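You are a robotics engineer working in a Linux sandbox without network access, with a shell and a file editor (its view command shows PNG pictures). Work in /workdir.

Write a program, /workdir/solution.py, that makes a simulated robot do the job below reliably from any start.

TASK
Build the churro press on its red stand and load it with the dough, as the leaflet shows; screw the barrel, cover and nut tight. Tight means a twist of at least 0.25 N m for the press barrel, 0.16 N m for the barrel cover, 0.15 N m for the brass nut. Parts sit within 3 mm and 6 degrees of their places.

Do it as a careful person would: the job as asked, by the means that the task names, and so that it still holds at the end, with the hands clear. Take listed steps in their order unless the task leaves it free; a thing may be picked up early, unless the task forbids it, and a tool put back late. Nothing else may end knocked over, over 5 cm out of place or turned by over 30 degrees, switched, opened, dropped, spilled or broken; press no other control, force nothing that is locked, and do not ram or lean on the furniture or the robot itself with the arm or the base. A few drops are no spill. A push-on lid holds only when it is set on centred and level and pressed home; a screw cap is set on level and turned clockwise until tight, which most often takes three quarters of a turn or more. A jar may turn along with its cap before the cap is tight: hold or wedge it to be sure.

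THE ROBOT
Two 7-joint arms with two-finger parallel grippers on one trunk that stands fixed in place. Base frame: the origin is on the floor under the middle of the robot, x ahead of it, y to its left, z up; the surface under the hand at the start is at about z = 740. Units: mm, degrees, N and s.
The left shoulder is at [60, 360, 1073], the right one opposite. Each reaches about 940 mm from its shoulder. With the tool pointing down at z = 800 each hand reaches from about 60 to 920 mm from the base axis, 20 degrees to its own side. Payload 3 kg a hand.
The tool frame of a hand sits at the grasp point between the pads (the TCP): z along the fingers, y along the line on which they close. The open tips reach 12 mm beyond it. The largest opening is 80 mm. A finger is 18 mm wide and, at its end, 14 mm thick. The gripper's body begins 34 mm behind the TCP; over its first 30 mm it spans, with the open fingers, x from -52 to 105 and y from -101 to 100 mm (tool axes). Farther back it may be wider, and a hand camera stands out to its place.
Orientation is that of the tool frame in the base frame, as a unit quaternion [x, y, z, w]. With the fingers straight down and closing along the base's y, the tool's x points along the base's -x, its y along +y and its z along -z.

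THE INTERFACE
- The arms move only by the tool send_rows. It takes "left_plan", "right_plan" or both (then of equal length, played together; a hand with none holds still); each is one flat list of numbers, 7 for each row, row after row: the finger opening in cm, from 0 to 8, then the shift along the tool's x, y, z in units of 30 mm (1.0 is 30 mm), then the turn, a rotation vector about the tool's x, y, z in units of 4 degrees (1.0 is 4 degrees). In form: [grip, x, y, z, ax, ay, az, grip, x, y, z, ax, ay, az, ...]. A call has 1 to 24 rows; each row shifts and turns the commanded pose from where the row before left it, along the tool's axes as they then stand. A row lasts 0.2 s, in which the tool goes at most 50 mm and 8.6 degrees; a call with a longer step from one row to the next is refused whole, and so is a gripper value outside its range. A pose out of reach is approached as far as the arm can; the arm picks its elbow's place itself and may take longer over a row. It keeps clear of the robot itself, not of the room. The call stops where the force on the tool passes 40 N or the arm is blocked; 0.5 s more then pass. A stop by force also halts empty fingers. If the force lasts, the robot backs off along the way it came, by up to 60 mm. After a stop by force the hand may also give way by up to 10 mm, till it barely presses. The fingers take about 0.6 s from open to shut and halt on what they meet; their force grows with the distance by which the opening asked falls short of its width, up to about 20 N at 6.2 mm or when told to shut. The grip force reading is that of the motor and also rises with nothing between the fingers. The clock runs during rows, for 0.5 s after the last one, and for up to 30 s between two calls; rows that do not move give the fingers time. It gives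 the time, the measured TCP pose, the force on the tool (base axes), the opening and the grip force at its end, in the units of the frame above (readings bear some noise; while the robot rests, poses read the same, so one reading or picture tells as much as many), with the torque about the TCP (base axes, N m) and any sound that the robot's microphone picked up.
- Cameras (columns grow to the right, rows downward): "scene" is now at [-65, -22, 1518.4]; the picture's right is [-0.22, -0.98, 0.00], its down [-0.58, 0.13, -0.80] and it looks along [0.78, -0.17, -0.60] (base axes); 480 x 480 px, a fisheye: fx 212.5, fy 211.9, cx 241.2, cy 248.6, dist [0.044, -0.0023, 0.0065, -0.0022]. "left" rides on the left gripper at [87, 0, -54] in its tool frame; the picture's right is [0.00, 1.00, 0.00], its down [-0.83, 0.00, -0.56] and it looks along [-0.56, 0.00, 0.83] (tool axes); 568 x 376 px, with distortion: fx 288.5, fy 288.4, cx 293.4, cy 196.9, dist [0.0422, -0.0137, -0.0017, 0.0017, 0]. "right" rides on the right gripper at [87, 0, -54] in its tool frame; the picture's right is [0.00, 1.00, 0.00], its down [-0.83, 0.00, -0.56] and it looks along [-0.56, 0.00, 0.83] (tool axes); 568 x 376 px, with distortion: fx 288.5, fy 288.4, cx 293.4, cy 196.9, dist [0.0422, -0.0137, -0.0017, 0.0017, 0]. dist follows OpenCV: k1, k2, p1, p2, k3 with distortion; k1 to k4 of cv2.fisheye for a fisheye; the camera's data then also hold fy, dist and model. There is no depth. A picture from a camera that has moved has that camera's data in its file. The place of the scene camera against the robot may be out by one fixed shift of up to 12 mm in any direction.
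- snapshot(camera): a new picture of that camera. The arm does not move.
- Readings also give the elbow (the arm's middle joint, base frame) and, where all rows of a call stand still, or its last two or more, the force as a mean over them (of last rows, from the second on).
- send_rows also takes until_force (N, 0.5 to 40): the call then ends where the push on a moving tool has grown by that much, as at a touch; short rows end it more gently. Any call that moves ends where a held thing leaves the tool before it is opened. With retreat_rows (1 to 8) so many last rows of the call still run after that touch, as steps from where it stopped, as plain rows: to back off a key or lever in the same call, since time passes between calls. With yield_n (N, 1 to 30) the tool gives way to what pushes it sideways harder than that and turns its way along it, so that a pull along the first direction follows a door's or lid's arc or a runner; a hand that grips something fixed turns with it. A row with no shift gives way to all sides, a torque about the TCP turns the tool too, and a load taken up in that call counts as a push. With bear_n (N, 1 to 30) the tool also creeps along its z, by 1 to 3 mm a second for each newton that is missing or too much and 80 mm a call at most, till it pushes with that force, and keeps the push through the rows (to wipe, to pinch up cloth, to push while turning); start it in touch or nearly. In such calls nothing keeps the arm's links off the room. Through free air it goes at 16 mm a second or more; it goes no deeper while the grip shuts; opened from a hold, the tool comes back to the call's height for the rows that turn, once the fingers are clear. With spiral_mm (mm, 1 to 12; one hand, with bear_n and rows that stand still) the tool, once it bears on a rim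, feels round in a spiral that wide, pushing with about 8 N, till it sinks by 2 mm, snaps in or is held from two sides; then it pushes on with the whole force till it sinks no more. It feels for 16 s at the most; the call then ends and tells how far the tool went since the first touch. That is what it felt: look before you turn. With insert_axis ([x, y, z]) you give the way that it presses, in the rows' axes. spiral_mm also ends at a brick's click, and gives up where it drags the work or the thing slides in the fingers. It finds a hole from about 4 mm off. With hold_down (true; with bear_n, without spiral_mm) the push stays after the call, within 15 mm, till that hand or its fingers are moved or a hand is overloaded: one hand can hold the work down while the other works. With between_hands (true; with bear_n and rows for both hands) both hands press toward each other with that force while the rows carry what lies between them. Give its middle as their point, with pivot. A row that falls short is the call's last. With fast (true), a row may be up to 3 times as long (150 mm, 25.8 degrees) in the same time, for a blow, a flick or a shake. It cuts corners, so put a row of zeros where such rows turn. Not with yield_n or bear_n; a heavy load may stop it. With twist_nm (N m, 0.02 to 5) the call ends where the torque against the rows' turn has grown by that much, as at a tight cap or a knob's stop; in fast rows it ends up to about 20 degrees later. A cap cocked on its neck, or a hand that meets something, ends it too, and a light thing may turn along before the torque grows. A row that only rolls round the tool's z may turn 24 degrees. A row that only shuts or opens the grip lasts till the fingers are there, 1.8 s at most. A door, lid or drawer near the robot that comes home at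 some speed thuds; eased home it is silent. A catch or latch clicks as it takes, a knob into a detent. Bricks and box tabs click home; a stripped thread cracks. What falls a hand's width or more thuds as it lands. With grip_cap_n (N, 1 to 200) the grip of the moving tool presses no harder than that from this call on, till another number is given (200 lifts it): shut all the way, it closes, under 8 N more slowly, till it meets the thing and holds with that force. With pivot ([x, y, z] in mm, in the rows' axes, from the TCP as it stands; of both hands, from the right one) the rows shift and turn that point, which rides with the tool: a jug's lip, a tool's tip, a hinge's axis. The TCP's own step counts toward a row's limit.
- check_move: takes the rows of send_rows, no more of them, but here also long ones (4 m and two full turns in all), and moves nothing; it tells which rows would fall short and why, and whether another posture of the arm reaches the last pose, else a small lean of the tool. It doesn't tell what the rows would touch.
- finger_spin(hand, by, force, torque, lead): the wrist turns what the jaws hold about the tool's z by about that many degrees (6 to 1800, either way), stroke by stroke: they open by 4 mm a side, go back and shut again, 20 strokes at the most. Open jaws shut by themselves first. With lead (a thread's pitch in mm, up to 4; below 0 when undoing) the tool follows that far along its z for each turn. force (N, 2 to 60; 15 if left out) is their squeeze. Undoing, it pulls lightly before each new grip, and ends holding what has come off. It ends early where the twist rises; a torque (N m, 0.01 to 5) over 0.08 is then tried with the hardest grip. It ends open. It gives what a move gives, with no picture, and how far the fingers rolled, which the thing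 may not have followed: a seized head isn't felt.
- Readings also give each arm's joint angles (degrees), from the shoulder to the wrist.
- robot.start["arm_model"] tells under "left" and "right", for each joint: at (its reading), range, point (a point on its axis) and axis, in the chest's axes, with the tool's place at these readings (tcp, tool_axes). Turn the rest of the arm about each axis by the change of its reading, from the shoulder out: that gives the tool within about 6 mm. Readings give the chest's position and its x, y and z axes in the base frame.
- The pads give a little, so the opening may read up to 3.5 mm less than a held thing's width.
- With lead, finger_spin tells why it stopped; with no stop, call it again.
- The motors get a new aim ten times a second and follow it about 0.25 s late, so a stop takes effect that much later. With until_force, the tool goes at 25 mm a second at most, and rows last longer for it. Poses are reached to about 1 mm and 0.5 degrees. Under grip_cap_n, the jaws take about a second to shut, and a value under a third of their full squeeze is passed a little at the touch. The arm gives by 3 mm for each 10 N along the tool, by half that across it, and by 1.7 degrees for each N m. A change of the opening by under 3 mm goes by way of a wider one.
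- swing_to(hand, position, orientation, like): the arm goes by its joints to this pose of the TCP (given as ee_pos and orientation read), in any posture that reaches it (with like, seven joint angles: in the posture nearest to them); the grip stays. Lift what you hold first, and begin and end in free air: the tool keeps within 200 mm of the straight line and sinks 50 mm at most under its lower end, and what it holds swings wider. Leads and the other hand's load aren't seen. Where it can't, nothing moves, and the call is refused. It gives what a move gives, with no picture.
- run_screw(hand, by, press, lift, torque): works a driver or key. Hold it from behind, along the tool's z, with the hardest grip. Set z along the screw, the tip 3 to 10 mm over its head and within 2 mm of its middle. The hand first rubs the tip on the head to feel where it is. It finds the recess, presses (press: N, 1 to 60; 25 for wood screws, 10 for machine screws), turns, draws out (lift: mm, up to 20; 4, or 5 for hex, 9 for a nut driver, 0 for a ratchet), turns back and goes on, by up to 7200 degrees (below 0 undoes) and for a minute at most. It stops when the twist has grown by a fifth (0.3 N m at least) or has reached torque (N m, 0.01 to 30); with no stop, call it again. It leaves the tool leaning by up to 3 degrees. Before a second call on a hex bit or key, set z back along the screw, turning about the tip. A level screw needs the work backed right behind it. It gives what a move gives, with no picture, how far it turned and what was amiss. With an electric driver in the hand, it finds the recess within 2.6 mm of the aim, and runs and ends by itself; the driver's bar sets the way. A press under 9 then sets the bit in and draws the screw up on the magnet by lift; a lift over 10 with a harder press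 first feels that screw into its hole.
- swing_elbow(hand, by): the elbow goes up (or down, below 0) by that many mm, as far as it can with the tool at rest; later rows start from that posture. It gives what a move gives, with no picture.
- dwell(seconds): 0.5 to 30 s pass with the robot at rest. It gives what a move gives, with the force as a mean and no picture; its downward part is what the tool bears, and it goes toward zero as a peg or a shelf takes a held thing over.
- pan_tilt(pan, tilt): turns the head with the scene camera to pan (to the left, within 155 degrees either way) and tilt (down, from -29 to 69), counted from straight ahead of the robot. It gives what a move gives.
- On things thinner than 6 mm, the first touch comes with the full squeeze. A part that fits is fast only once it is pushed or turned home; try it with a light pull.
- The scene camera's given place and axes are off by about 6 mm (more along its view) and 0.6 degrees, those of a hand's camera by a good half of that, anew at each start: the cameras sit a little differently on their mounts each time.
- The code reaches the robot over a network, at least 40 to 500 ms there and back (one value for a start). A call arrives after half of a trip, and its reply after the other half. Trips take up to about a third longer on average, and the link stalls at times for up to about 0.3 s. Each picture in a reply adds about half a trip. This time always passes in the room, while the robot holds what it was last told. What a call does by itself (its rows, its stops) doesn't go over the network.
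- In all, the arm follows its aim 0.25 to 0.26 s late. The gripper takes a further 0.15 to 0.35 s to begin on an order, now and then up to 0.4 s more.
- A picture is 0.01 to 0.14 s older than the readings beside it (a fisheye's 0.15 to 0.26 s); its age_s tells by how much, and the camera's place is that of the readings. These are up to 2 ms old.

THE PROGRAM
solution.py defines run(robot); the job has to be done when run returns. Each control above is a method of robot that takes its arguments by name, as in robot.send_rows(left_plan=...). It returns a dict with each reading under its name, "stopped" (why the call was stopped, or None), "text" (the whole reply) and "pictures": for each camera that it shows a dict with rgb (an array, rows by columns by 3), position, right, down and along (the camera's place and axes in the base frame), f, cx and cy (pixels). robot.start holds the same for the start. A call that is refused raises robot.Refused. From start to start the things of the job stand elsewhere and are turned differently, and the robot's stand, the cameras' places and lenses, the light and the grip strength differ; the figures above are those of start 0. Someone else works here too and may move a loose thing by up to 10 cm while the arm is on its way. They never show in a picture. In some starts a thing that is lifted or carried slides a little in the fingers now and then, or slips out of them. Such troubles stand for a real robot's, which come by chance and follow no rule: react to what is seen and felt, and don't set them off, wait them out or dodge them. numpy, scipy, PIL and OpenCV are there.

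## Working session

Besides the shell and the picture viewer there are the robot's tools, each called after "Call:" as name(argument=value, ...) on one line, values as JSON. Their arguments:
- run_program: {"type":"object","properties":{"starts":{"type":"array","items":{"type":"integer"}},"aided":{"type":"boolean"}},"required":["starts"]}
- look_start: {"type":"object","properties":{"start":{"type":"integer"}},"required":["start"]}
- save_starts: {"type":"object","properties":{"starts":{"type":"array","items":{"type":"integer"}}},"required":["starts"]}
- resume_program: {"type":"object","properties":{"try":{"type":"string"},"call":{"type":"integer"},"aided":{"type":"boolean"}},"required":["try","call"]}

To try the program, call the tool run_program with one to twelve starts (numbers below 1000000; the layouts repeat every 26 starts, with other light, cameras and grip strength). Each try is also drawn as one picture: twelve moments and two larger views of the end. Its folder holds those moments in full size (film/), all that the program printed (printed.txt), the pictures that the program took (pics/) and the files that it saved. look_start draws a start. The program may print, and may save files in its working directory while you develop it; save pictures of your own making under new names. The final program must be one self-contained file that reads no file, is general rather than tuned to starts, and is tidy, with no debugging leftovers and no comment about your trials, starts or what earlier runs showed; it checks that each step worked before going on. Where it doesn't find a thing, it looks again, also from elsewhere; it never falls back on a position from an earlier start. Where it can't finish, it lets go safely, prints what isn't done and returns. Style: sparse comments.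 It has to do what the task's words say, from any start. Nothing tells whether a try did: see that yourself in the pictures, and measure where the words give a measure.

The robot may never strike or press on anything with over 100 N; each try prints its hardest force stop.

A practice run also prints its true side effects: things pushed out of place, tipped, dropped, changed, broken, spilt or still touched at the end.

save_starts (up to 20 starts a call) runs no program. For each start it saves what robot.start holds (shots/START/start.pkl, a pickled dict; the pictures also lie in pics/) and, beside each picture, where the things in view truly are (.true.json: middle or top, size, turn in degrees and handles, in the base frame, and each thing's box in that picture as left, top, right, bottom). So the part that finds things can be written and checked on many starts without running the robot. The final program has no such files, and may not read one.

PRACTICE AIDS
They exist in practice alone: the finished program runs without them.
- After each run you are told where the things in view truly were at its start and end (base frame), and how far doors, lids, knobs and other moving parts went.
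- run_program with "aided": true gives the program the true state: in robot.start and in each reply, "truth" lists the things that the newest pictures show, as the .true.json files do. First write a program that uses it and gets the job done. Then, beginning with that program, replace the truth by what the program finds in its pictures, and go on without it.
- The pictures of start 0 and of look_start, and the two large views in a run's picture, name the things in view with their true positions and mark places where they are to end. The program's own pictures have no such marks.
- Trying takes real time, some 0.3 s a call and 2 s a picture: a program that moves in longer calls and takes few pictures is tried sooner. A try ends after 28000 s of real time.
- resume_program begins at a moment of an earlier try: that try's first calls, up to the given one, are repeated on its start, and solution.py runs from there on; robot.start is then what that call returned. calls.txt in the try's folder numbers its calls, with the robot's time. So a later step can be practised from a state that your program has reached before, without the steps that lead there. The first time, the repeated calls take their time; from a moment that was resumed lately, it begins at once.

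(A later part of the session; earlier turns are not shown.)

```bash
cd /workdir && cat src/c_vision.py
```

```text
# ---------------------------------------------------------------- seeing

def ramp(value, low, high):
    return np.clip((value - low) / (high - low), 0, 1)


def sample(image, pixels):
    pixels = pixels.astype(np.float32)
    return cv2.remap(image, pixels[..., 0], pixels[..., 1], cv2.INTER_LINEAR, borderMode=cv2.BORDER_REPLICATE)


def twist(pivot, motion):
    """The rigid motion by three shifts and three turns along the axes of the pivot frame."""
    return pivot.then(Frame(motion[:3], turn(motion[3:]))).then(pivot.inverse())


class Camera:
    """What has been learnt about a hand camera: the table's colour in it, and how it sits on its mount."""

    def __init__(self):
        self.table = None
        self.error = np.zeros(6)


class View:
    def __init__(self, camera, picture, tool, opening):
        self.camera, self.tool = camera, tool
        axes = np.array([picture[key] for key in ('right', 'down', 'along')], float).T
        self.nominal = Frame(np.array(picture['position'], float), Rotation.from_matrix(axes).as_matrix())
        self.focal, self.centre = vec(picture['f'], picture['fy']), vec(picture['cx'], picture['cy'])
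        self.dist = np.array(picture['dist'], float)
        self.hand = Body(Shape('hand', fingers(opening)), tool)
        self.rgb = cv2.GaussianBlur(np.float32(picture['rgb']), (0, 0), 0.7)
        self.limits = np.array(self.rgb.shape[1::-1]) - 1
        if camera.table is None:
            camera.table = np.median(self.tones()[40:260, 150:420], (0, 1))

    def tones(self):
        red, green, blue = np.log(self.rgb + 6).transpose(2, 0, 1)
        return np.dstack([red - green, green - blue, (red + green) / 2])

    @cached_property
    def tints(self):
        """For each colour, how much every pixel looks like it, judged against the table."""
        red, warm, light = (self.tones() - self.camera.table).transpose(2, 0, 1)
        yellow = warm - 1.3 * red
        wood = light[(np.abs(red) < 0.06) & (np.abs(yellow) < 0.06)]
        light = light - (np.median(wood) if len(wood) > 10000 else 0)
        return {RED: ramp(-yellow, 0.25, 0.75) * ramp(red - warm, 0.25, 0.5),
                ORANGE: ramp(red, 0.08, 0.4) * ramp(warm, -0.15, -0.03) * ramp(light, -1.2, -0.8),
                BRASS: ramp(yellow, 0.15, 0.5),
                GREY: ramp(-red, 0.03, 0.13) * ramp(-warm, 0.05, 0.2),
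                BROWN: np.maximum(ramp(-yellow, 0.03, 0.17), ramp(-light, 1.0, 1.4))
                * ramp(-red, -0.62, -0.45) * ramp(-light, 0.1, 0.35),
                CREAM: ramp(cv2.GaussianBlur(yellow, (0, 0), 0.8), 0.03, 0.1) * ramp(-yellow, -0.35, -0.25)}

    @cached_property
    def clear(self):
        """1 where the fingers are not in the way."""
        mask = np.ones(self.rgb.shape[:2], np.float32)
        for solid in self.hand.shape.solids:
            corners = np.vstack([solid.middle + solid.corners + end * solid.half * UP for end in (1, -1)])
            cv2.fillConvexPoly(mask, cv2.convexHull(np.int32(self.project(self.tool.points(corners)))), 0)
        return cv2.erode(mask, np.ones((9, 9)))

    @property
    def eye(self):
        return self.nominal.then(Frame(self.camera.error[:3], turn(self.camera.error[3:])))

    def project(self, points):
        local = self.eye.local(points)
        x, y = np.moveaxis(local[..., :2] / np.maximum(local[..., 2:], 1), -1, 0)
        k1, k2, p1, p2, k3 = self.dist
        r2 = np.minimum(x * x + y * y, 2.0)
        gain = 1 + r2 * (k1 + r2 * (k2 + r2 * k3)) + 2 * (p1 * y + p2 * x).clip(-0.02, 0.02)
        return np.stack([x * gain + p2 * r2, y * gain + p1 * r2], -1) * self.focal + self.centre

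    def shows(self, pixels, margin=3):
        return ((pixels > margin) & (pixels < self.limits - margin)).all(-1)

    def contour(self, bodies, others):
        """The visible edge points of the bodies, their normals in the picture, and the colours
        on both sides. Where only one side is on the bodies, the normal points off them."""
        eye = self.eye.pos
        points, along, corners = stacked(body.edges(eye) for body in bodies)
        across = np.cross(points - eye, along)
        keep = self.shows(self.project(points)) & (norm(across) > 0.3 * norm(points - eye))
        points, along, corners, across = points[keep], along[keep], corners[keep], unit(across[keep])
        rays = points - eye
        aside = across * np.maximum(0.5, norm(rays) / 500)[:, None]
        casts = cast([*bodies, *others, self.hand], eye, np.vstack([rays - aside, rays + aside]))
        depth, owner, colour = (values.reshape(2, -1) for values in casts)
        own = (owner >= 0) & (owner < len(bodies))
        gap = (1 - depth) * norm(rays)
        keep = (gap.min(0) < 1) & (own | (gap < 0)).all(0) & (own & (np.abs(gap) < 12)).any(0)
        keep &= (colour != HAND).all(0)
        flip = np.where(own[0] == own[1], colour[0] > colour[1], own[1])
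        across[flip], colour[:, flip] = -across[flip], colour[::-1, flip]
        proud = (corners * across).sum(1)
        points = points - across * (np.sign(proud) * np.maximum(np.abs(proud) - norm(corners) / 2 ** 0.5, 0))[:, None]
        points, along, across, colour = points[keep], along[keep], across[keep], colour[:, keep]
        pixels = self.project(points)
        normals = (self.project(points + 0.1 * along) - pixels) @ [[0, 1], [-1, 0]]
        normals *= np.sign((normals * (self.project(points + 0.1 * across) - pixels)).sum(1))[:, None]
        return Contour(points, pixels, unit(normals), *colour)

    def colour_steps(self, contour, reach):
        """For edges between two colours, how strongly the colour falls off at offsets along the normal."""
        offsets = np.arange(-reach - 2, reach + 2.1, 0.5)
        steps = np.zeros((len(contour.points), len(offsets) - 8))
        for colour, tint in self.tints.items():
            rows = (contour.inner == colour) & (contour.outer != colour)
            if rows.any():
                profile = sample(tint, contour.pixels[rows, None] + contour.normals[rows, None] * offsets[:, None])
                steps[rows] = (profile[:, :-8] - profile[:, 8:] + profile[:, 2:-6] - profile[:, 6:-2]) / 2
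        return offsets[4:-4], steps

    def light_steps(self, contour, reach):
        offsets = np.arange(-reach - 1, reach + 1.1, 0.5)
        profile = sample(self.rgb, contour.pixels[:, None] + contour.normals[:, None] * offsets[:, None])
        change = norm(profile[:, :-4] - profile[:, 4:]) / (norm(profile.mean(1))[:, None] + 30)
        return offsets[2:-2], change * 4

    def edge_offsets(self, contour, reach, fine):
        """How far each edge lies from where it should be, in pixels, and how far that can be trusted."""
        offsets, steps = (self.light_steps if fine else self.colour_steps)(contour, reach + 0.5)
        before, middle, after = steps[:, :-2], steps[:, 1:-1], steps[:, 2:]
        peaks = np.where((middle >= before) & (middle > after), middle, 0)
        best = np.arange(len(steps)), (peaks * (1 - 0.6 * np.abs(offsets[1:-1]) / reach)).argmax(1)
        bend = np.minimum(before[best] + after[best] - 2 * middle[best], -1e-6)
        return offsets[1:-1][best[1]] + (before[best] - after[best]) / bend / 4, ramp(peaks[best], 0.15, 0.6)

    def slopes(self, contour, pivot):
        """How each edge moves along its normal as the points are shifted and turned in the pivot frame."""
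        moved = self.project(contour.points + 0.1 * pivot.rot.T[:, None])
        shift = ((moved - contour.pixels) * contour.normals).sum(-1).T / 0.1
        return np.hstack([shift, np.radians(np.cross(pivot.local(contour.points), shift))])

    def evidence(self, body, others):
        """The sums and counts of outline points that show an edge, and of skin points with the right colour."""
        contour = self.contour([body], others)
        outline = (contour.inner < SHINY) & (contour.inner != contour.outer)
        edges = self.colour_steps(contour, 1.5)[1].max(1)[outline] if outline.any() else []
        points = body.frame.points(body.shape.skin)
        pixels, rays = self.project(points), points - self.eye.pos
        depth, owner, colour = cast([body, *others, self.hand], self.eye.pos, rays)
        seen = self.shows(pixels) & (owner == 0) & ((1 - depth) * norm(rays) < 0.5)
        skin = [sample(tint, pixels[None, seen & (colour == key)])[0] for key, tint in self.tints.items()
                if (seen & (colour == key)).any()]
        skin = np.concatenate(skin) if skin else []
        return vec(np.sum(ramp(np.array(edges), 0.1, 0.5)), len(edges), np.sum(ramp(np.array(skin), 0.1, 0.6)), len(skin))


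Contour = namedtuple('Contour', 'points pixels normals inner outer')
ROUGH = (14, 9, 6, 4)
FINE = (3, 2.5, 2, 2)
CLOSE = (5, 3, 2, 2)
ON_TABLE = vec(50, 50, 0.01, 0.01, 0.01, 50)


def measure(view, bodies, others, reach, fine):
    contour = view.contour(bodies, others)
    if not len(contour.points):
        return contour, np.zeros(0), np.zeros(0)
    return contour, *view.edge_offsets(contour, reach, fine)


def robust_step(slopes, offsets, trust, scale, drift, leeway):
    """A least-squares step that discounts stray edges and is held back by the leeway."""
    step = np.zeros(len(drift))
    for widen in (3, 2, 1.4, 1):
        weights = trust / (1 + ((offsets - slopes @ step) / (scale * widen)) ** 2) ** 2 / 4
        step = np.linalg.solve(slopes.T * weights @ slopes + np.diag(leeway ** -2.0),
                               slopes.T @ (weights * offsets) - drift / leeway ** 2)
    return step


def fit(bodies, views, others, leeway, rough=ROUGH, fine=FINE, pivot=None):
    """The rigid motion that lays the bodies' edges on those in the pictures."""
    pivot = pivot or Frame(bodies[0].middle, np.eye(3))
    drift, motion = np.zeros(6), Frame(np.zeros(3), np.eye(3))
    for reach, sharp in [(r, False) for r in rough] + [(r, True) for r in fine]:
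        here = Frame(motion.points(pivot.pos), pivot.rot)
        rows = []
        for view in views:
            contour, offsets, trust = measure(view, [b.moved(motion) for b in bodies], others, reach, sharp)
            rows.append((view.slopes(contour, here), offsets, trust))
        step = robust_step(*stacked(rows), reach / 2.5, drift, leeway)
        drift, motion = drift + step, twist(here, step).then(motion)
    return motion


def likeness(body, views, others):
    """How well the pictures bear the body out, from 0 to 1."""
    edges, outline, matches, skin = sum(view.evidence(body, others) for view in views)
    return edges / (outline + 8) * np.sqrt(matches / (skin + 3))


def crispness(body, views, others):
    """The share of the body's edges on which the pictures have an edge, whatever its colours."""
    trust = np.concatenate([measure(view, [body], others, 1.5, True)[2] for view in views])
    return trust.sum() / (len(trust) + 8)


def coverage(body, views, others):
    """The share of the body's visible skin that has the right colour."""
    matches, skin = sum(view.evidence(body, others) for view in views)[2:]
    return matches / (skin + 8)


def agreement(body, views, others):
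    return likeness(body, views, others) + crispness(body, views, others)


def credence(body, views, others):
    """Stricter than agreement: both the colours and the edges have to suit."""
    return np.sqrt(likeness(body, views, others) * crispness(body, views, others))


def calibrate(bodies, views):
    """Finds how the cameras sit on their mounts from bodies that they saw from several sides."""
    cameras = list({id(view.camera): view.camera for view in views}.values())
    leeway = vec(*[[3, 3, 4, 0.5, 0.5, 0.5]] * len(cameras), *[ON_TABLE] * len(bodies))
    for reach, sharp in [(6, False), (4, False), (3, True), (2, True), (2, True)]:
        rows = []
        for number, body in enumerate(bodies):
            for view in views:
                contour, offsets, trust = measure(view, [body], [b for b in bodies if b is not body], reach, sharp)
                slopes = np.zeros((len(offsets), len(cameras) + len(bodies), 6))
                slopes[:, cameras.index(view.camera)] = -view.slopes(contour, view.eye)
                slopes[:, len(cameras) + number] = view.slopes(contour, Frame(body.middle, np.eye(3)))
                rows.append((slopes.reshape(len(offsets), len(leeway)), offsets, trust))
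        drift = vec(*[camera.error for camera in cameras], np.zeros(6 * len(bodies)))
        steps = robust_step(*stacked(rows), reach / 2.5, drift, leeway).reshape(-1, 6)
        for camera, step in zip(cameras, steps):
            camera.error = camera.error + step
        bodies = [b.moved(twist(Frame(b.middle, np.eye(3)), step)) for b, step in zip(bodies, steps[len(cameras):])]
    return bodies


# ---------------------------------------------------------------- finding things

CELL = 3.0
WORKTOP = np.array([[270.0, -690], [970, 690]])
LOOSE = vec(50, 50, 8, 12, 12, 50)
SNUG = vec(1.5, 1.5, 0.01, 0.01, 0.01, 20)


def resting(shape, rot, spot, floor=TABLE):
    """The shape turned by rot, with its middle over the spot and its lowest point on the floor."""
    middle = rot @ UP * shape.height / 2
    return Body(shape, Frame(vec(spot[:2] - middle[:2], floor - (shape.cloud @ rot[2]).min()), rot))


def attitudes(shape):
    """The ways in which a thing may come to rest."""
    return [np.eye(3)] + {DOUGH: [about_y(90)], BARREL: [about_y(90)], PLUNGER: [about_y(99)]}.get(shape, [])


def overhead(views, colour, height, area):
    """The share of the pictures that show the colour at each cell of a level plane."""
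    axes = [np.arange(low, high, CELL) for low, high in area.T]
    points = np.stack(np.meshgrid(*axes, [height], indexing='ij'), -1)[:, :, 0]
    total = weight = 0
    for view in views:
        pixels = view.project(points)
        clear = view.shows(pixels) * sample(view.clear, pixels)
        total, weight = total + clear * sample(view.tints[colour], pixels), weight + clear
    return points, np.float32(total / (weight + 0.3))


def stencil(body):
    """The coloured top of a body over the origin as a filter, and the height of that top."""
    half = int(body.shape.size / CELL) + 6
    cells = np.moveaxis(np.mgrid[-half:half + 1, -half:half + 1, :1], 0, -1).reshape(-1, 3) * CELL
    eye = UP * 1e5
    depth, _, colour = cast([body], eye, cells + UP * TABLE - eye)
    inside = (colour == body.shape.colour).reshape(2 * half + 1, -1)
    around = ndimage.binary_dilation(inside, iterations=5) & (colour == NOTHING).reshape(inside.shape)
    height = np.median(eye[2] + depth[inside.ravel()] * (TABLE - eye[2]))
    return np.float32(inside / inside.sum() - 0.7 * around / around.sum()), height


def proposals(shape, rot, views, area, count, yaws=None, floor=TABLE):
    """The places where the colours in the pictures best suit the shape lying as rot says."""
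    if yaws is None:
        yaws = range(0, 180 if shape.period else 360, 12) if shape.period or abs(rot[2, 2]) < 0.9 else [0]
    kernel, height = stencil(resting(shape, rot, np.zeros(2)))
    points, plan = overhead(views, shape.colour, height + floor - TABLE, area)
    centre = (len(kernel) // 2,) * 2
    scores = np.array([cv2.filter2D(plan, -1, cv2.warpAffine(kernel, cv2.getRotationMatrix2D(centre, yaw, 1), kernel.shape),
                                    borderType=cv2.BORDER_CONSTANT) for yaw in yaws])
    best = scores.max(0)
    peaks = np.argwhere((best == ndimage.maximum_filter(best, 9)) & (best > 0.06))
    peaks = sorted(map(tuple, peaks), key=lambda cell: -best[cell])[:count]
    return [(best[cell], resting(shape, about_z(yaws[scores.argmax(0)[cell]]) @ rot, points[cell], floor)) for cell in peaks]


def neighbours(body, others, gap=0.0):
    return [other for other in others if other.shape is not body.shape
            and norm(other.middle - body.middle) < other.shape.size + body.shape.size + gap]


def overlaps(body, others, depth, share=0.12):
    """Whether the body and one of the others reach into each other that deep or that widely."""
    gaps = [a.distance(b.cloud) for other in neighbours(body, others) for a, b in ((body, other), (other, body))]
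    return any(gap.min() < -depth or (gap < -1.5).mean() > share for gap in gaps)


def rise_under(body, others, slack):
    """The thickness of the board or the stand's plate if the body's middle is over it, give or take the slack."""
    plates = [(other.shape.solids[0], other.frame.local(body.middle)) for other in others
              if other.shape in (BOARD, STAND) and body.shape.size < other.shape.size]
    return max((2 * plate.half[2] for plate, spot in plates if plate.distance(vec(spot[:2], plate.middle[2])) < slack), default=0)


def supported(body, others):
    return resting(body.shape, body.frame.rot, body.middle, TABLE + rise_under(body, others, 6))


def refined(body, views, others, leeway=ON_TABLE, **options):
    return body.moved(fit([body], views, others, leeway, **options))


def freely_refined(body, views, others):
    for rough in (9, 6, 4), (6, 4):
        body = refined(body, views, others, LOOSE, rough=rough)
    return body


def tempered(motion, body, share):
    """The body's motion, cut down to that share where it is small enough to be an error of sight."""
    shift = motion.points(body.middle) - body.middle
    if norm(shift) > 2.5 or abs(motion.yaw) > 3:
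        return motion
    return twist(Frame(body.middle, np.eye(3)), share * vec(shift, rotvec(motion.rot)))


def settled(body, views, others):
    """The body refitted: flat on its support, unless it leans on a neighbour."""
    flat = refined(supported(body, others), views, others)
    if not overlaps(flat, others, 1.5):
        return flat
    free = freely_refined(flat, views, others)
    plausible = free.cloud[:, 2].min() > TABLE - 3 and not overlaps(free, others, 4)
    return free if plausible and agreement(free, views, others) > agreement(flat, views, others) + 0.05 else flat


def candidates(shape, rots, views, others, area):
    """Places worth a closer look, the likeliest first, each with the views that show it."""
    found = []
    for rot in rots:
        for score, body in proposals(shape, rot, views, area, 15):
            seen = [view for view in views if view.shows(view.project(body.middle), -20)]
            sight = sum((unit(view.eye.pos - body.middle) for view in seen), 1e-3 * UP)
            levels = [body.shifted(sight / sight[2] * rise) for rise in {0, rise_under(body, others, 25)}]
            found += [(score, level, seen) for level in levels if seen and not overlaps(level, others, 10, 0.2)]
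    return [entry[1:] for entry in sorted(found, key=lambda entry: -entry[0])]


def search(shape, rots, views, others, area, tries):
    """How well the pictures bear out the best body of that shape, and that body."""
    best = 0.0, None
    for start, seen in candidates(shape, rots, views, others, area)[:tries * len(rots)]:
        for yaw in (0, 45, 90, 135) if shape is DOUGH and start.frame.lean > 45 else (0,):
            body = start.moved(twist(Frame(start.middle, np.eye(3)), vec(0, 0, 0, 0, 0, yaw)))
            body = supported(refined(body, seen, others, rough=(12, 8, 5), fine=(3, 2)), others)
            match = credence(body, seen, others)
            if match > 0.3 and len(seen) > 1 and shape in STEPS and overlaps(body, others, 1.5):
                body = settled(body, seen, others)
                match = credence(body, seen, others)
            best = max(best, (match * (not overlaps(body, others, 8)), body), key=lambda entry: entry[0])
            if best[0] > 0.72:
                return best
            if match < 0.12:
                break
    return best


def rough_calibration(views):
    """A first calibration, from the standing things that stand out even while the views disagree."""
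    bodies = []
    for shape in STAND, BARREL, COLLAR, COVER, HANDLE, RING, NOZZLE:
        match, body = search(shape, [np.eye(3)], views, bodies, WORKTOP, 2)
        bodies += [body] if match > 0.25 else []
    if bodies:
        calibrate(bodies, views)


def presence(body, views, others):
    """Over 1 if the pictures show a part on the press. Grey ones go by their edges, the dough by its top."""
    if body.shape in (COLLAR, PLUNGER):
        return crispness(body, views, others) / 0.42
    if body.shape is DOUGH:
        return coverage(body, views, others) / 0.24
    return likeness(body, views, others) / 0.3


def find_leaflet(views):
    area = np.array([[700.0, -600], [1100, 600]])
    feet = proposals(LEAFLET_FOOT, np.eye(3), views, area, 1, range(-20, 21, 2))
    return [Body(LEAFLET, Frame(foot.frame.pos, foot.frame.rot @ about_y(27))) for _, foot in feet]


class Scene:
    """Where everything is believed to be. The stand and the parts mounted on it move as one."""
    BY_SIZE = [STAND, BOARD, BARREL, COLLAR, COVER, HANDLE, PLUNGER, RING, DOUGH, NOZZLE, NUT]

    def __init__(self):
        self.bodies = {}
        self.mounted = []

    def others(self, *shapes):
        return [body for shape, body in self.bodies.items() if shape not in shapes]

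    @property
    def missing(self):
        return [shape for shape in self.BY_SIZE if shape not in self.bodies]

    @property
    def loose(self):
        return [part for part in STEPS if part in self.bodies and part not in self.mounted]

    @property
    def top(self):
        return max(self.bodies[shape].frame.pos[2] + shape.height for shape in [STAND, *self.mounted])

    def on_axis(self, height):
        return vec(self.bodies[COLLAR if self.mounted else STAND].frame.pos[:2], TABLE + height)

    def seated(self, part):
        return Body(part, Frame(self.on_axis(part.seat - part.sink), self.bodies[STAND].frame.rot))

    def move(self, shapes, motion):
        for shape in shapes:
            self.bodies[shape] = self.bodies[shape].moved(motion)

    def find(self, shape, views, area=WORKTOP, least=0.55):
        carried = self.mounted if shape is STAND else []
        match, body = search(shape, attitudes(shape), views, self.others(shape, *carried), area, 6)
        if match < least:
            return False
        if carried:
            self.move(carried, body.frame.then(self.bodies[STAND].frame.inverse()))
        self.bodies[shape] = body
        return True

    def find_all(self, views):
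        if STAND not in self.bodies:
            rough_calibration(views)
        if LEAFLET not in self.bodies:
            self.bodies.update({LEAFLET: body for body in find_leaflet(views)})
        for shape in self.missing:
            self.find(shape, views, least=0.4 if shape is BOARD else 0.52)

    def calibrate(self, views):
        shapes = [shape for shape in self.bodies if shape is not LEAFLET]
        self.bodies.update(zip(shapes, calibrate([self.bodies[shape] for shape in shapes], views)))
        for part in self.loose:
            self.bodies[part] = settled(self.bodies[part], views, self.others(part))

    def find_nearby(self, shape, view):
        area = self.bodies[shape].middle[:2] + [[-170 - shape.size], [170 + shape.size]]
        return self.find(shape, [view], np.clip(area, *WORKTOP))

    def track(self, part, view):
        """Refits a loose part from close by, and tells whether it was found."""
        body, others = self.bodies[part], self.others(part)
        motions = [fit([body], [view], others, ON_TABLE, *reaches) for reaches in (((), CLOSE), ((20, 12, 7, 4), FINE))]
        scores = [agreement(body.moved(motion), [view], others) for motion in motions]
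        if max(scores) > 0.8:
            self.move([part], tempered(motions[np.argmax(scores)], body, 0.5))
            return True
        return self.find_nearby(part, view)

    def track_load(self, body, view):
        """Enters a held part, lower down if it is a long one that has slid in the fingers."""
        if body.shape in (BARREL, PLUNGER):
            others = self.others(body.shape)
            trials = [body.shifted(-UP * slid) for slid in range(0, 26, 2)]
            scores = [agreement(refined(trial, [view], others, SNUG / 2, rough=(), fine=(4, 2)), [view], others) for trial in trials]
            body = trials[np.argmax(scores) if max(scores) > max(scores[:3]) + 0.25 else 0]
        self.bodies[body.shape] = body
        return body

    def track_press(self, view):
        """Follows the press if it has shifted, and tells whether the picture agrees with where it is."""
        press = [STAND, *self.mounted]
        stand = self.bodies[STAND]
        if view.evidence(stand, self.others(STAND))[1] < 25:
            return True
        motion = fit([self.bodies[shape] for shape in press[:2]], [view], self.others(*press[:2]), ON_TABLE)
        if likeness(stand.moved(motion), [view], self.others(STAND)) < 0.3:
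            return self.find_nearby(STAND, view)
        self.move(press, tempered(motion, stand, 0.3))
        return True

    def notice_changes(self, view, *ignored):
        """Looks for the loose parts that should show in the picture and do not."""
        for part in self.loose:
            _, _, matches, skin = view.evidence(self.bodies[part], self.others(part))
            if part not in ignored and skin > 25 and matches < 0.2 * skin:
                self.find_nearby(part, view)

    def handle_on_press(self, views):
        """The mounted handle, turned as the pictures show it."""
        others, spot = self.others(HANDLE), self.on_axis(HANDLE.seat)
        trials = [Body(HANDLE, Frame(spot, about_z(yaw))) for yaw in range(0, 180, 6)]
        return refined(max(trials, key=lambda body: coverage(body, views, others)), views, others, SNUG)

    def enter_mounted(self, body):
        part, place = body.shape, self.seated(body.shape)
        if part is HANDLE:
            place = Body(part, Frame(place.frame.pos, about_z(body.frame.yaw)))
        if part is COLLAR:
            place = place.shifted(vec((body.middle - place.middle)[:2] * 2 / 3, 0))
        self.bodies[part] = place
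        if part not in self.mounted:
            self.mounted.append(part)

    def confirm(self, part, views):
        """Enters the part as mounted if the pictures show it in its place, and tells whether they do."""
        place, others = self.seated(part), self.others(part)
        if part is HANDLE:
            body = self.handle_on_press(views)
        elif part in (COLLAR, DOUGH, PLUNGER):
            body = refined(place, views, others, ON_TABLE if part is COLLAR else SNUG / 2, rough=(), fine=CLOSE)
        else:
            body = refined(place, views, others, rough=(12, 8, 5))
        if part is NOZZLE:
            body = refined(body, views, others, vec(5, 5, 1.5, 8, 8, 0.01), rough=(6, 4))
        if presence(body, views, others) < 1 or norm(body.middle - place.middle) > 3.5 or body.frame.lean > 3.5:
            return False
        self.enter_mounted(body.shifted((self.bodies.get(part, body).middle - body.middle) / 2))
        return True

    def find_on_press(self, part, views):
        """Enters the part if the pictures show it on the press: as mounted if it is in its place, else as loose."""
        self.mounted = [other for other in self.mounted if other is not part]
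        self.bodies.pop(part, None)
        place, others = self.seated(part), self.others()
        area = place.middle[:2] + [[-40 - part.size], [40 + part.size]]
        trials = [place, place.shifted(UP * min(part.sink, 6))] + [
            body for rot, floor in product(attitudes(part), np.linspace(TABLE + part.seat, self.top, 3))
            for _, body in proposals(part, rot, views, area, 1, floor=floor)]
        trials = [freely_refined(refined(body, views, others), views, others) for body in trials]
        scores = [agreement(body, views, others) * (not overlaps(body, others, 8, 1)) for body in trials]
        if max(scores) < 0.85:
            self.confirm(part, views)
            return
        body = self.bodies[part] = trials[np.argmax(scores)]
        off, slack = body.middle - place.middle, 3 * (part in (DOUGH, PLUNGER))
        if norm(off[:2]) < 2.5 + slack and off[2] < 2 + slack + 6 * bool(part.thread) and body.frame.lean < 3.5 + 2 * slack:
            self.enter_mounted(body)
```

```bash
cd /workdir && cat src/d_motion.py
```

```text
# ---------------------------------------------------------------- the arms

LINK_RADIUS = 68.0


def span(load):
    """How wide a body in the tool's frame is between the pads."""
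    x, y, z = load.cloud.T
    return 2 * np.abs(y[(np.abs(x) < 10) & (np.abs(z) < 12.5)]).max(initial=0)


def line(start, *goals, speed=20.0, spin=7.5):
    """Poses from the start through the goals, easing in and out of each leg."""
    poses = []
    for last, goal in zip((start, *goals), goals):
        count = max(norm(goal.pos - last.pos) / speed, np.hypot(goal.yaw - last.yaw, goal.tilt - last.tilt) / spin)
        steps = np.array([0.6, *[1] * int(np.ceil(count - 1)), 0.4, 0] if count > 1 else [1])
        poses += [last.towards(goal, t) for t in np.cumsum(steps) / steps.sum()]
    return poses


def roll(start, goal, spin):
    """Poses that turn the tool about the vertical; one that points straight down may do so fast."""
    upright = abs(start.tilt) + abs(goal.tilt) < 0.01 and norm(goal.pos[:2] - start.pos[:2]) < 0.01
    return line(start, goal, spin=spin if upright else min(spin, 8))


class Link:
    """Passes calls to the robot and keeps its latest readings."""

    def __init__(self, robot):
        self.robot = robot
        self.now = robot.start

    def __call__(self, control, **arguments):
        try:
            reply = getattr(self.robot, control)(**arguments)
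        except self.robot.Refused as refusal:
            raise Trouble(f'{control} was refused: {refusal}') from None
        if 'left_ee_pos' in reply:
            self.now = reply
        return reply


class Kinematics:
    def __init__(self, start, name):
        model = start['arm_model'][name]
        self.side = 1 if name == 'left' else -1
        self.zero, self.limits = np.array(model['at']), np.array(model['range'])
        self.points = np.array(model['point']) + start['chest position']
        self.axes = np.array(model['axis']) / norm(model['axis'])[:, None]
        self.tool = Frame(np.array(model['tcp']) + start['chest position'], np.array(model['tool_axes']).T)
        self.shoulder = self.points[0]

    def forward(self, joints):
        """For each posture, the tool's place and axes, and a point on every joint with its axis."""
        angles = np.radians(joints - self.zero)[..., None, None]
        cross = np.cross(np.eye(3), self.axes[:, None])
        turns = np.eye(3) + np.sin(angles) * cross + (1 - np.cos(angles)) * (cross @ cross)
        for i in range(1, 7):
            turns[:, i] = turns[:, i - 1] @ turns[:, i]
        links = np.diff([*self.points, self.tool.pos], axis=0)
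        chain = self.shoulder + np.cumsum(np.einsum('nkij,kj->nki', turns, links), 1)
        points = np.concatenate([np.tile(self.shoulder, (len(joints), 1, 1)), chain[:, :-1]], 1)
        return chain[:, -1], turns[:, -1] @ self.tool.rot, points, np.einsum('nkij,kj->nki', turns, self.axes)

    def heading(self, pos):
        return bearing(pos - self.shoulder)

    def solve(self, poses):
        """Joint angles near the usual posture, and whether they reach each pose."""
        pos = np.array([p.pos for p in poses])
        rot = np.array([p.frame.rot for p in poses])
        heading = np.array([self.heading(p.pos) for p in poses])
        seed = np.tile([0.0, 15, 0, 110, 0, 55, 0], (len(poses), 1))
        seed[:, 0] = -self.side * heading * 0.7
        seed[:, 2] = -self.side * heading * 0.3
        seed[:, 6] = self.side * (np.array([p.yaw for p in poses]) - heading)
        low, high = self.limits.T + [[6], [-6]]
        low[3] = 36
        joints = np.clip(seed, low, high)
        for pull in [0.02] * 10 + [0.0] * 8:
            at, axes_at, points, axes = self.forward(joints)
            error = np.hstack([(pos - at) / 4, np.degrees(np.cross(axes_at, rot, axis=1).sum(2)) / 2])
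            jac = np.concatenate([np.radians(np.cross(axes, at[:, None] - points)) / 4, axes], 2)
            step = np.linalg.solve(jac @ jac.transpose(0, 2, 1) + (pull + 0.003) * np.eye(7),
                                   jac @ error[..., None] + pull * (seed - joints)[..., None])[..., 0]
            step *= np.minimum(1, 25 / (np.abs(step).max(1, keepdims=True) + 1e-9))
            joints = np.clip(joints + step, low, high)
        same_winding = np.abs(joints[:, 6] - seed[:, 6]) < 110
        return joints, (norm(error) < 0.3) & same_winding

    def strain(self, joints, tilts):
        """How awkward each posture is, about 0 in the middle of the ranges. A tilted tool needs a bent wrist."""
        bend = joints[:, 5] - np.interp(np.abs(tilts), (0, 25), (-33, 8))
        room = np.minimum(joints - self.limits[:, 0], self.limits[:, 1] - joints)
        room[:, 3] = np.minimum(room[:, 3] + 10, joints[:, 3] - 22)
        room[:, 5] = np.minimum(room[:, 5], bend + 5)
        cost = (np.maximum(0, 1 - room / 40) ** 2).sum(1) * 2 + (joints[:, 4] / 200) ** 2
        return np.where(bend > 8, cost, np.inf)

    def limbs(self, joints):
        """For each posture, points along the middle of the links. The forearm bulges on its inner side."""
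        pos, rot, points, axes = self.forward(joints)
        chain = np.concatenate([points[:, [2, 3, 5]], (pos - 207 * rot[:, :, 2])[:, None]], 1)
        forearm = [points[:, 5:6] + self.side * (back * axes[:, 4:5] - inward * axes[:, 5:6])
                   for back, inward in ((0, 65), (55, 65), (110, 60), (165, 45), (220, 20), (280, 0))]
        return np.concatenate([chain[:, :-1] * (1 - t) + chain[:, 1:] * t for t in np.linspace(0, 1, 7)] + forearm, 1)

    def cloud(self, joints, tool, opening):
        directions = unit(np.moveaxis(np.mgrid[-1:2, -1:2, -1:2], 0, -1).reshape(-1, 3))
        links = self.limbs(joints[None])[0][:, None] + LINK_RADIUS * directions
        return np.vstack([links.reshape(-1, 3), tool.points(Shape('hand', PALM + fingers(opening)).cloud)])


class Arm:
    def __init__(self, link, name):
        self.link, self.name = link, name
        self.kin = Kinematics(link.robot.start, name)
        self.side = self.kin.side
        self.rest = Pose(vec(450, self.side * 520, 1100), 0.0)
        self.rest_cloud = self.kin.cloud(self.kin.solve([self.rest])[0][0], self.rest.frame, 80)
        self.load = None
        self.busy = False
        self.jaws = min(self.opening, 80.0)
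        self.sync()

    def read(self, key):
        return np.array(self.link.now[f'{self.name}_{key}'], float)

    @property
    def frame(self):
        return Frame(self.read('ee_pos'), Rotation.from_quat(self.read('orientation')).as_matrix())

    @property
    def pose(self):
        pos, rot = self.frame
        wound = self.kin.heading(pos) + self.side * self.read('joint angles')[6]
        yaw = wound + wrap(bearing(rot[:, 1]) - 90 - wound)
        return Pose(pos, yaw, float(np.degrees(np.arctan2(rot[2, 0], -rot[2, 2]))))

    @property
    def opening(self):
        return float(self.read('opening'))

    @property
    def held(self):
        return self.load.moved(self.frame)

    @property
    def dropped(self):
        return self.load is not None and self.opening < max(3, span(self.load) - 14)

    @property
    def cloud(self):
        return self.kin.cloud(self.read('joint angles'), self.frame, self.opening)

    def sync(self):
        self.aim, self.aim_frame = self.pose, self.frame

    def call(self, control, **arguments):
        """Carries out a move and returns why it stopped, if it did."""
        try:
            reply = self.link(control, **arguments)
        except Trouble:
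            self.sync()
            raise
        stop = reply['stopped'] or next((words for words in ('out of reach', 'leant on') if words in reply['text']), None)
        if stop or 'bear_n' in arguments:
            self.sync()
        if self.dropped:
            raise Trouble(f'the {self.load.shape.name} slipped out of the fingers')
        return stop

    def send(self, steps, **options):
        """Plays one row for each step, a pose or a finger opening, and returns why it stopped, if it did."""
        for first in range(0, len(steps), 24):
            rows = []
            for step in steps[first:first + 24]:
                if isinstance(step, Pose):
                    change = self.aim_frame.inverse().then(step.frame)
                    rows += [self.jaws / 10, *change.pos / 30, *rotvec(change.rot) / 4]
                    self.aim, self.aim_frame = step, step.frame
                else:
                    self.jaws = float(np.clip(step, 0, 80))
                    rows += [self.jaws / 10, 0, 0, 0, 0, 0, 0]
            stop = self.call('send_rows', **{f'{self.name}_plan': [float(v) for v in rows]}, **options)
            if stop:
                return stop
        return None

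    def play(self, steps):
        stop = self.send(steps)
        if stop:
            raise Trouble(f'the {self.name} arm was held up: {stop}')

    def move(self, *goals, speed=20.0):
        self.play(line(self.aim, *goals, speed=speed))

    def open(self, opening):
        for _ in range(3):
            self.send([opening])
            if self.opening > self.jaws - 3:
                return
        raise Trouble(f'the {self.name} hand does not open')

    def arrive(self):
        """Takes up the aimed pose afresh in the planned posture, by swings too small to stray."""
        goal = self.aim
        wanted = self.kin.solve([goal])[0][0]
        for _ in range(5):
            joints = self.read('joint angles')
            drift = np.abs(wanted - joints).max()
            if drift < 10 and self.pose.near(goal, 1.0, 0.6):
                return
            stop = self.call('swing_to', hand=self.name, position=goal.pos.tolist(),
                             orientation=Rotation.from_matrix(goal.frame.rot).as_quat().tolist(),
                             like=(joints + (wanted - joints) * min(1, 20 / drift)).tolist())
            if stop:
                raise Trouble(f'the {self.name} arm was held up: {stop}')
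            self.aim, self.aim_frame = goal, goal.frame
            if drift < 20:
                return

    def settle(self, goal):
        """Goes to a goal close by, correcting by the measured pose."""
        self.move(goal)
        if norm(self.pose.pos[:2] - goal.pos[:2]) > 1:
            self.aim = goal._replace(pos=0.7 * self.pose.pos + 0.3 * goal.pos)
            self.aim_frame = self.aim.frame
            self.move(goal)

    def feel(self, goal, force, slowest=4.5):
        """Nears the goal slowly and tells whether it met something. One stop alone may be noise."""
        last = None
        while True:
            left = [norm(goal.pos - self.aim.pos) + 1e-6]
            while left[-1] > 0:
                left.append(max(0, left[-1] - np.clip(left[-1] / 7, slowest, 4.5 if last is None else 3)))
            if not self.send([goal.towards(self.aim, rest / left[0]) for rest in left[1:]], until_force=force):
                return False
            if last is not None and norm(self.aim.pos - last) < 1:
                return True
            last, slowest = self.aim.pos, min(slowest, 2)

    def bear_down(self, poses, force, **options):
        self.send(poses, bear_n=force, insert_axis=(-self.aim.frame.rot[2]).tolist(), **options)

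    def wiggle(self):
        """Circles under a light push, for the load to slip off a rim."""
        centre = self.aim.raised(-1.2)
        offsets = [about_z(45 * turns) @ [min(3, 0.6 + turns / 7), 0, 0] for turns in range(21)]
        self.play([centre, *map(centre.shifted, offsets), centre, centre.raised(1.2)])
```

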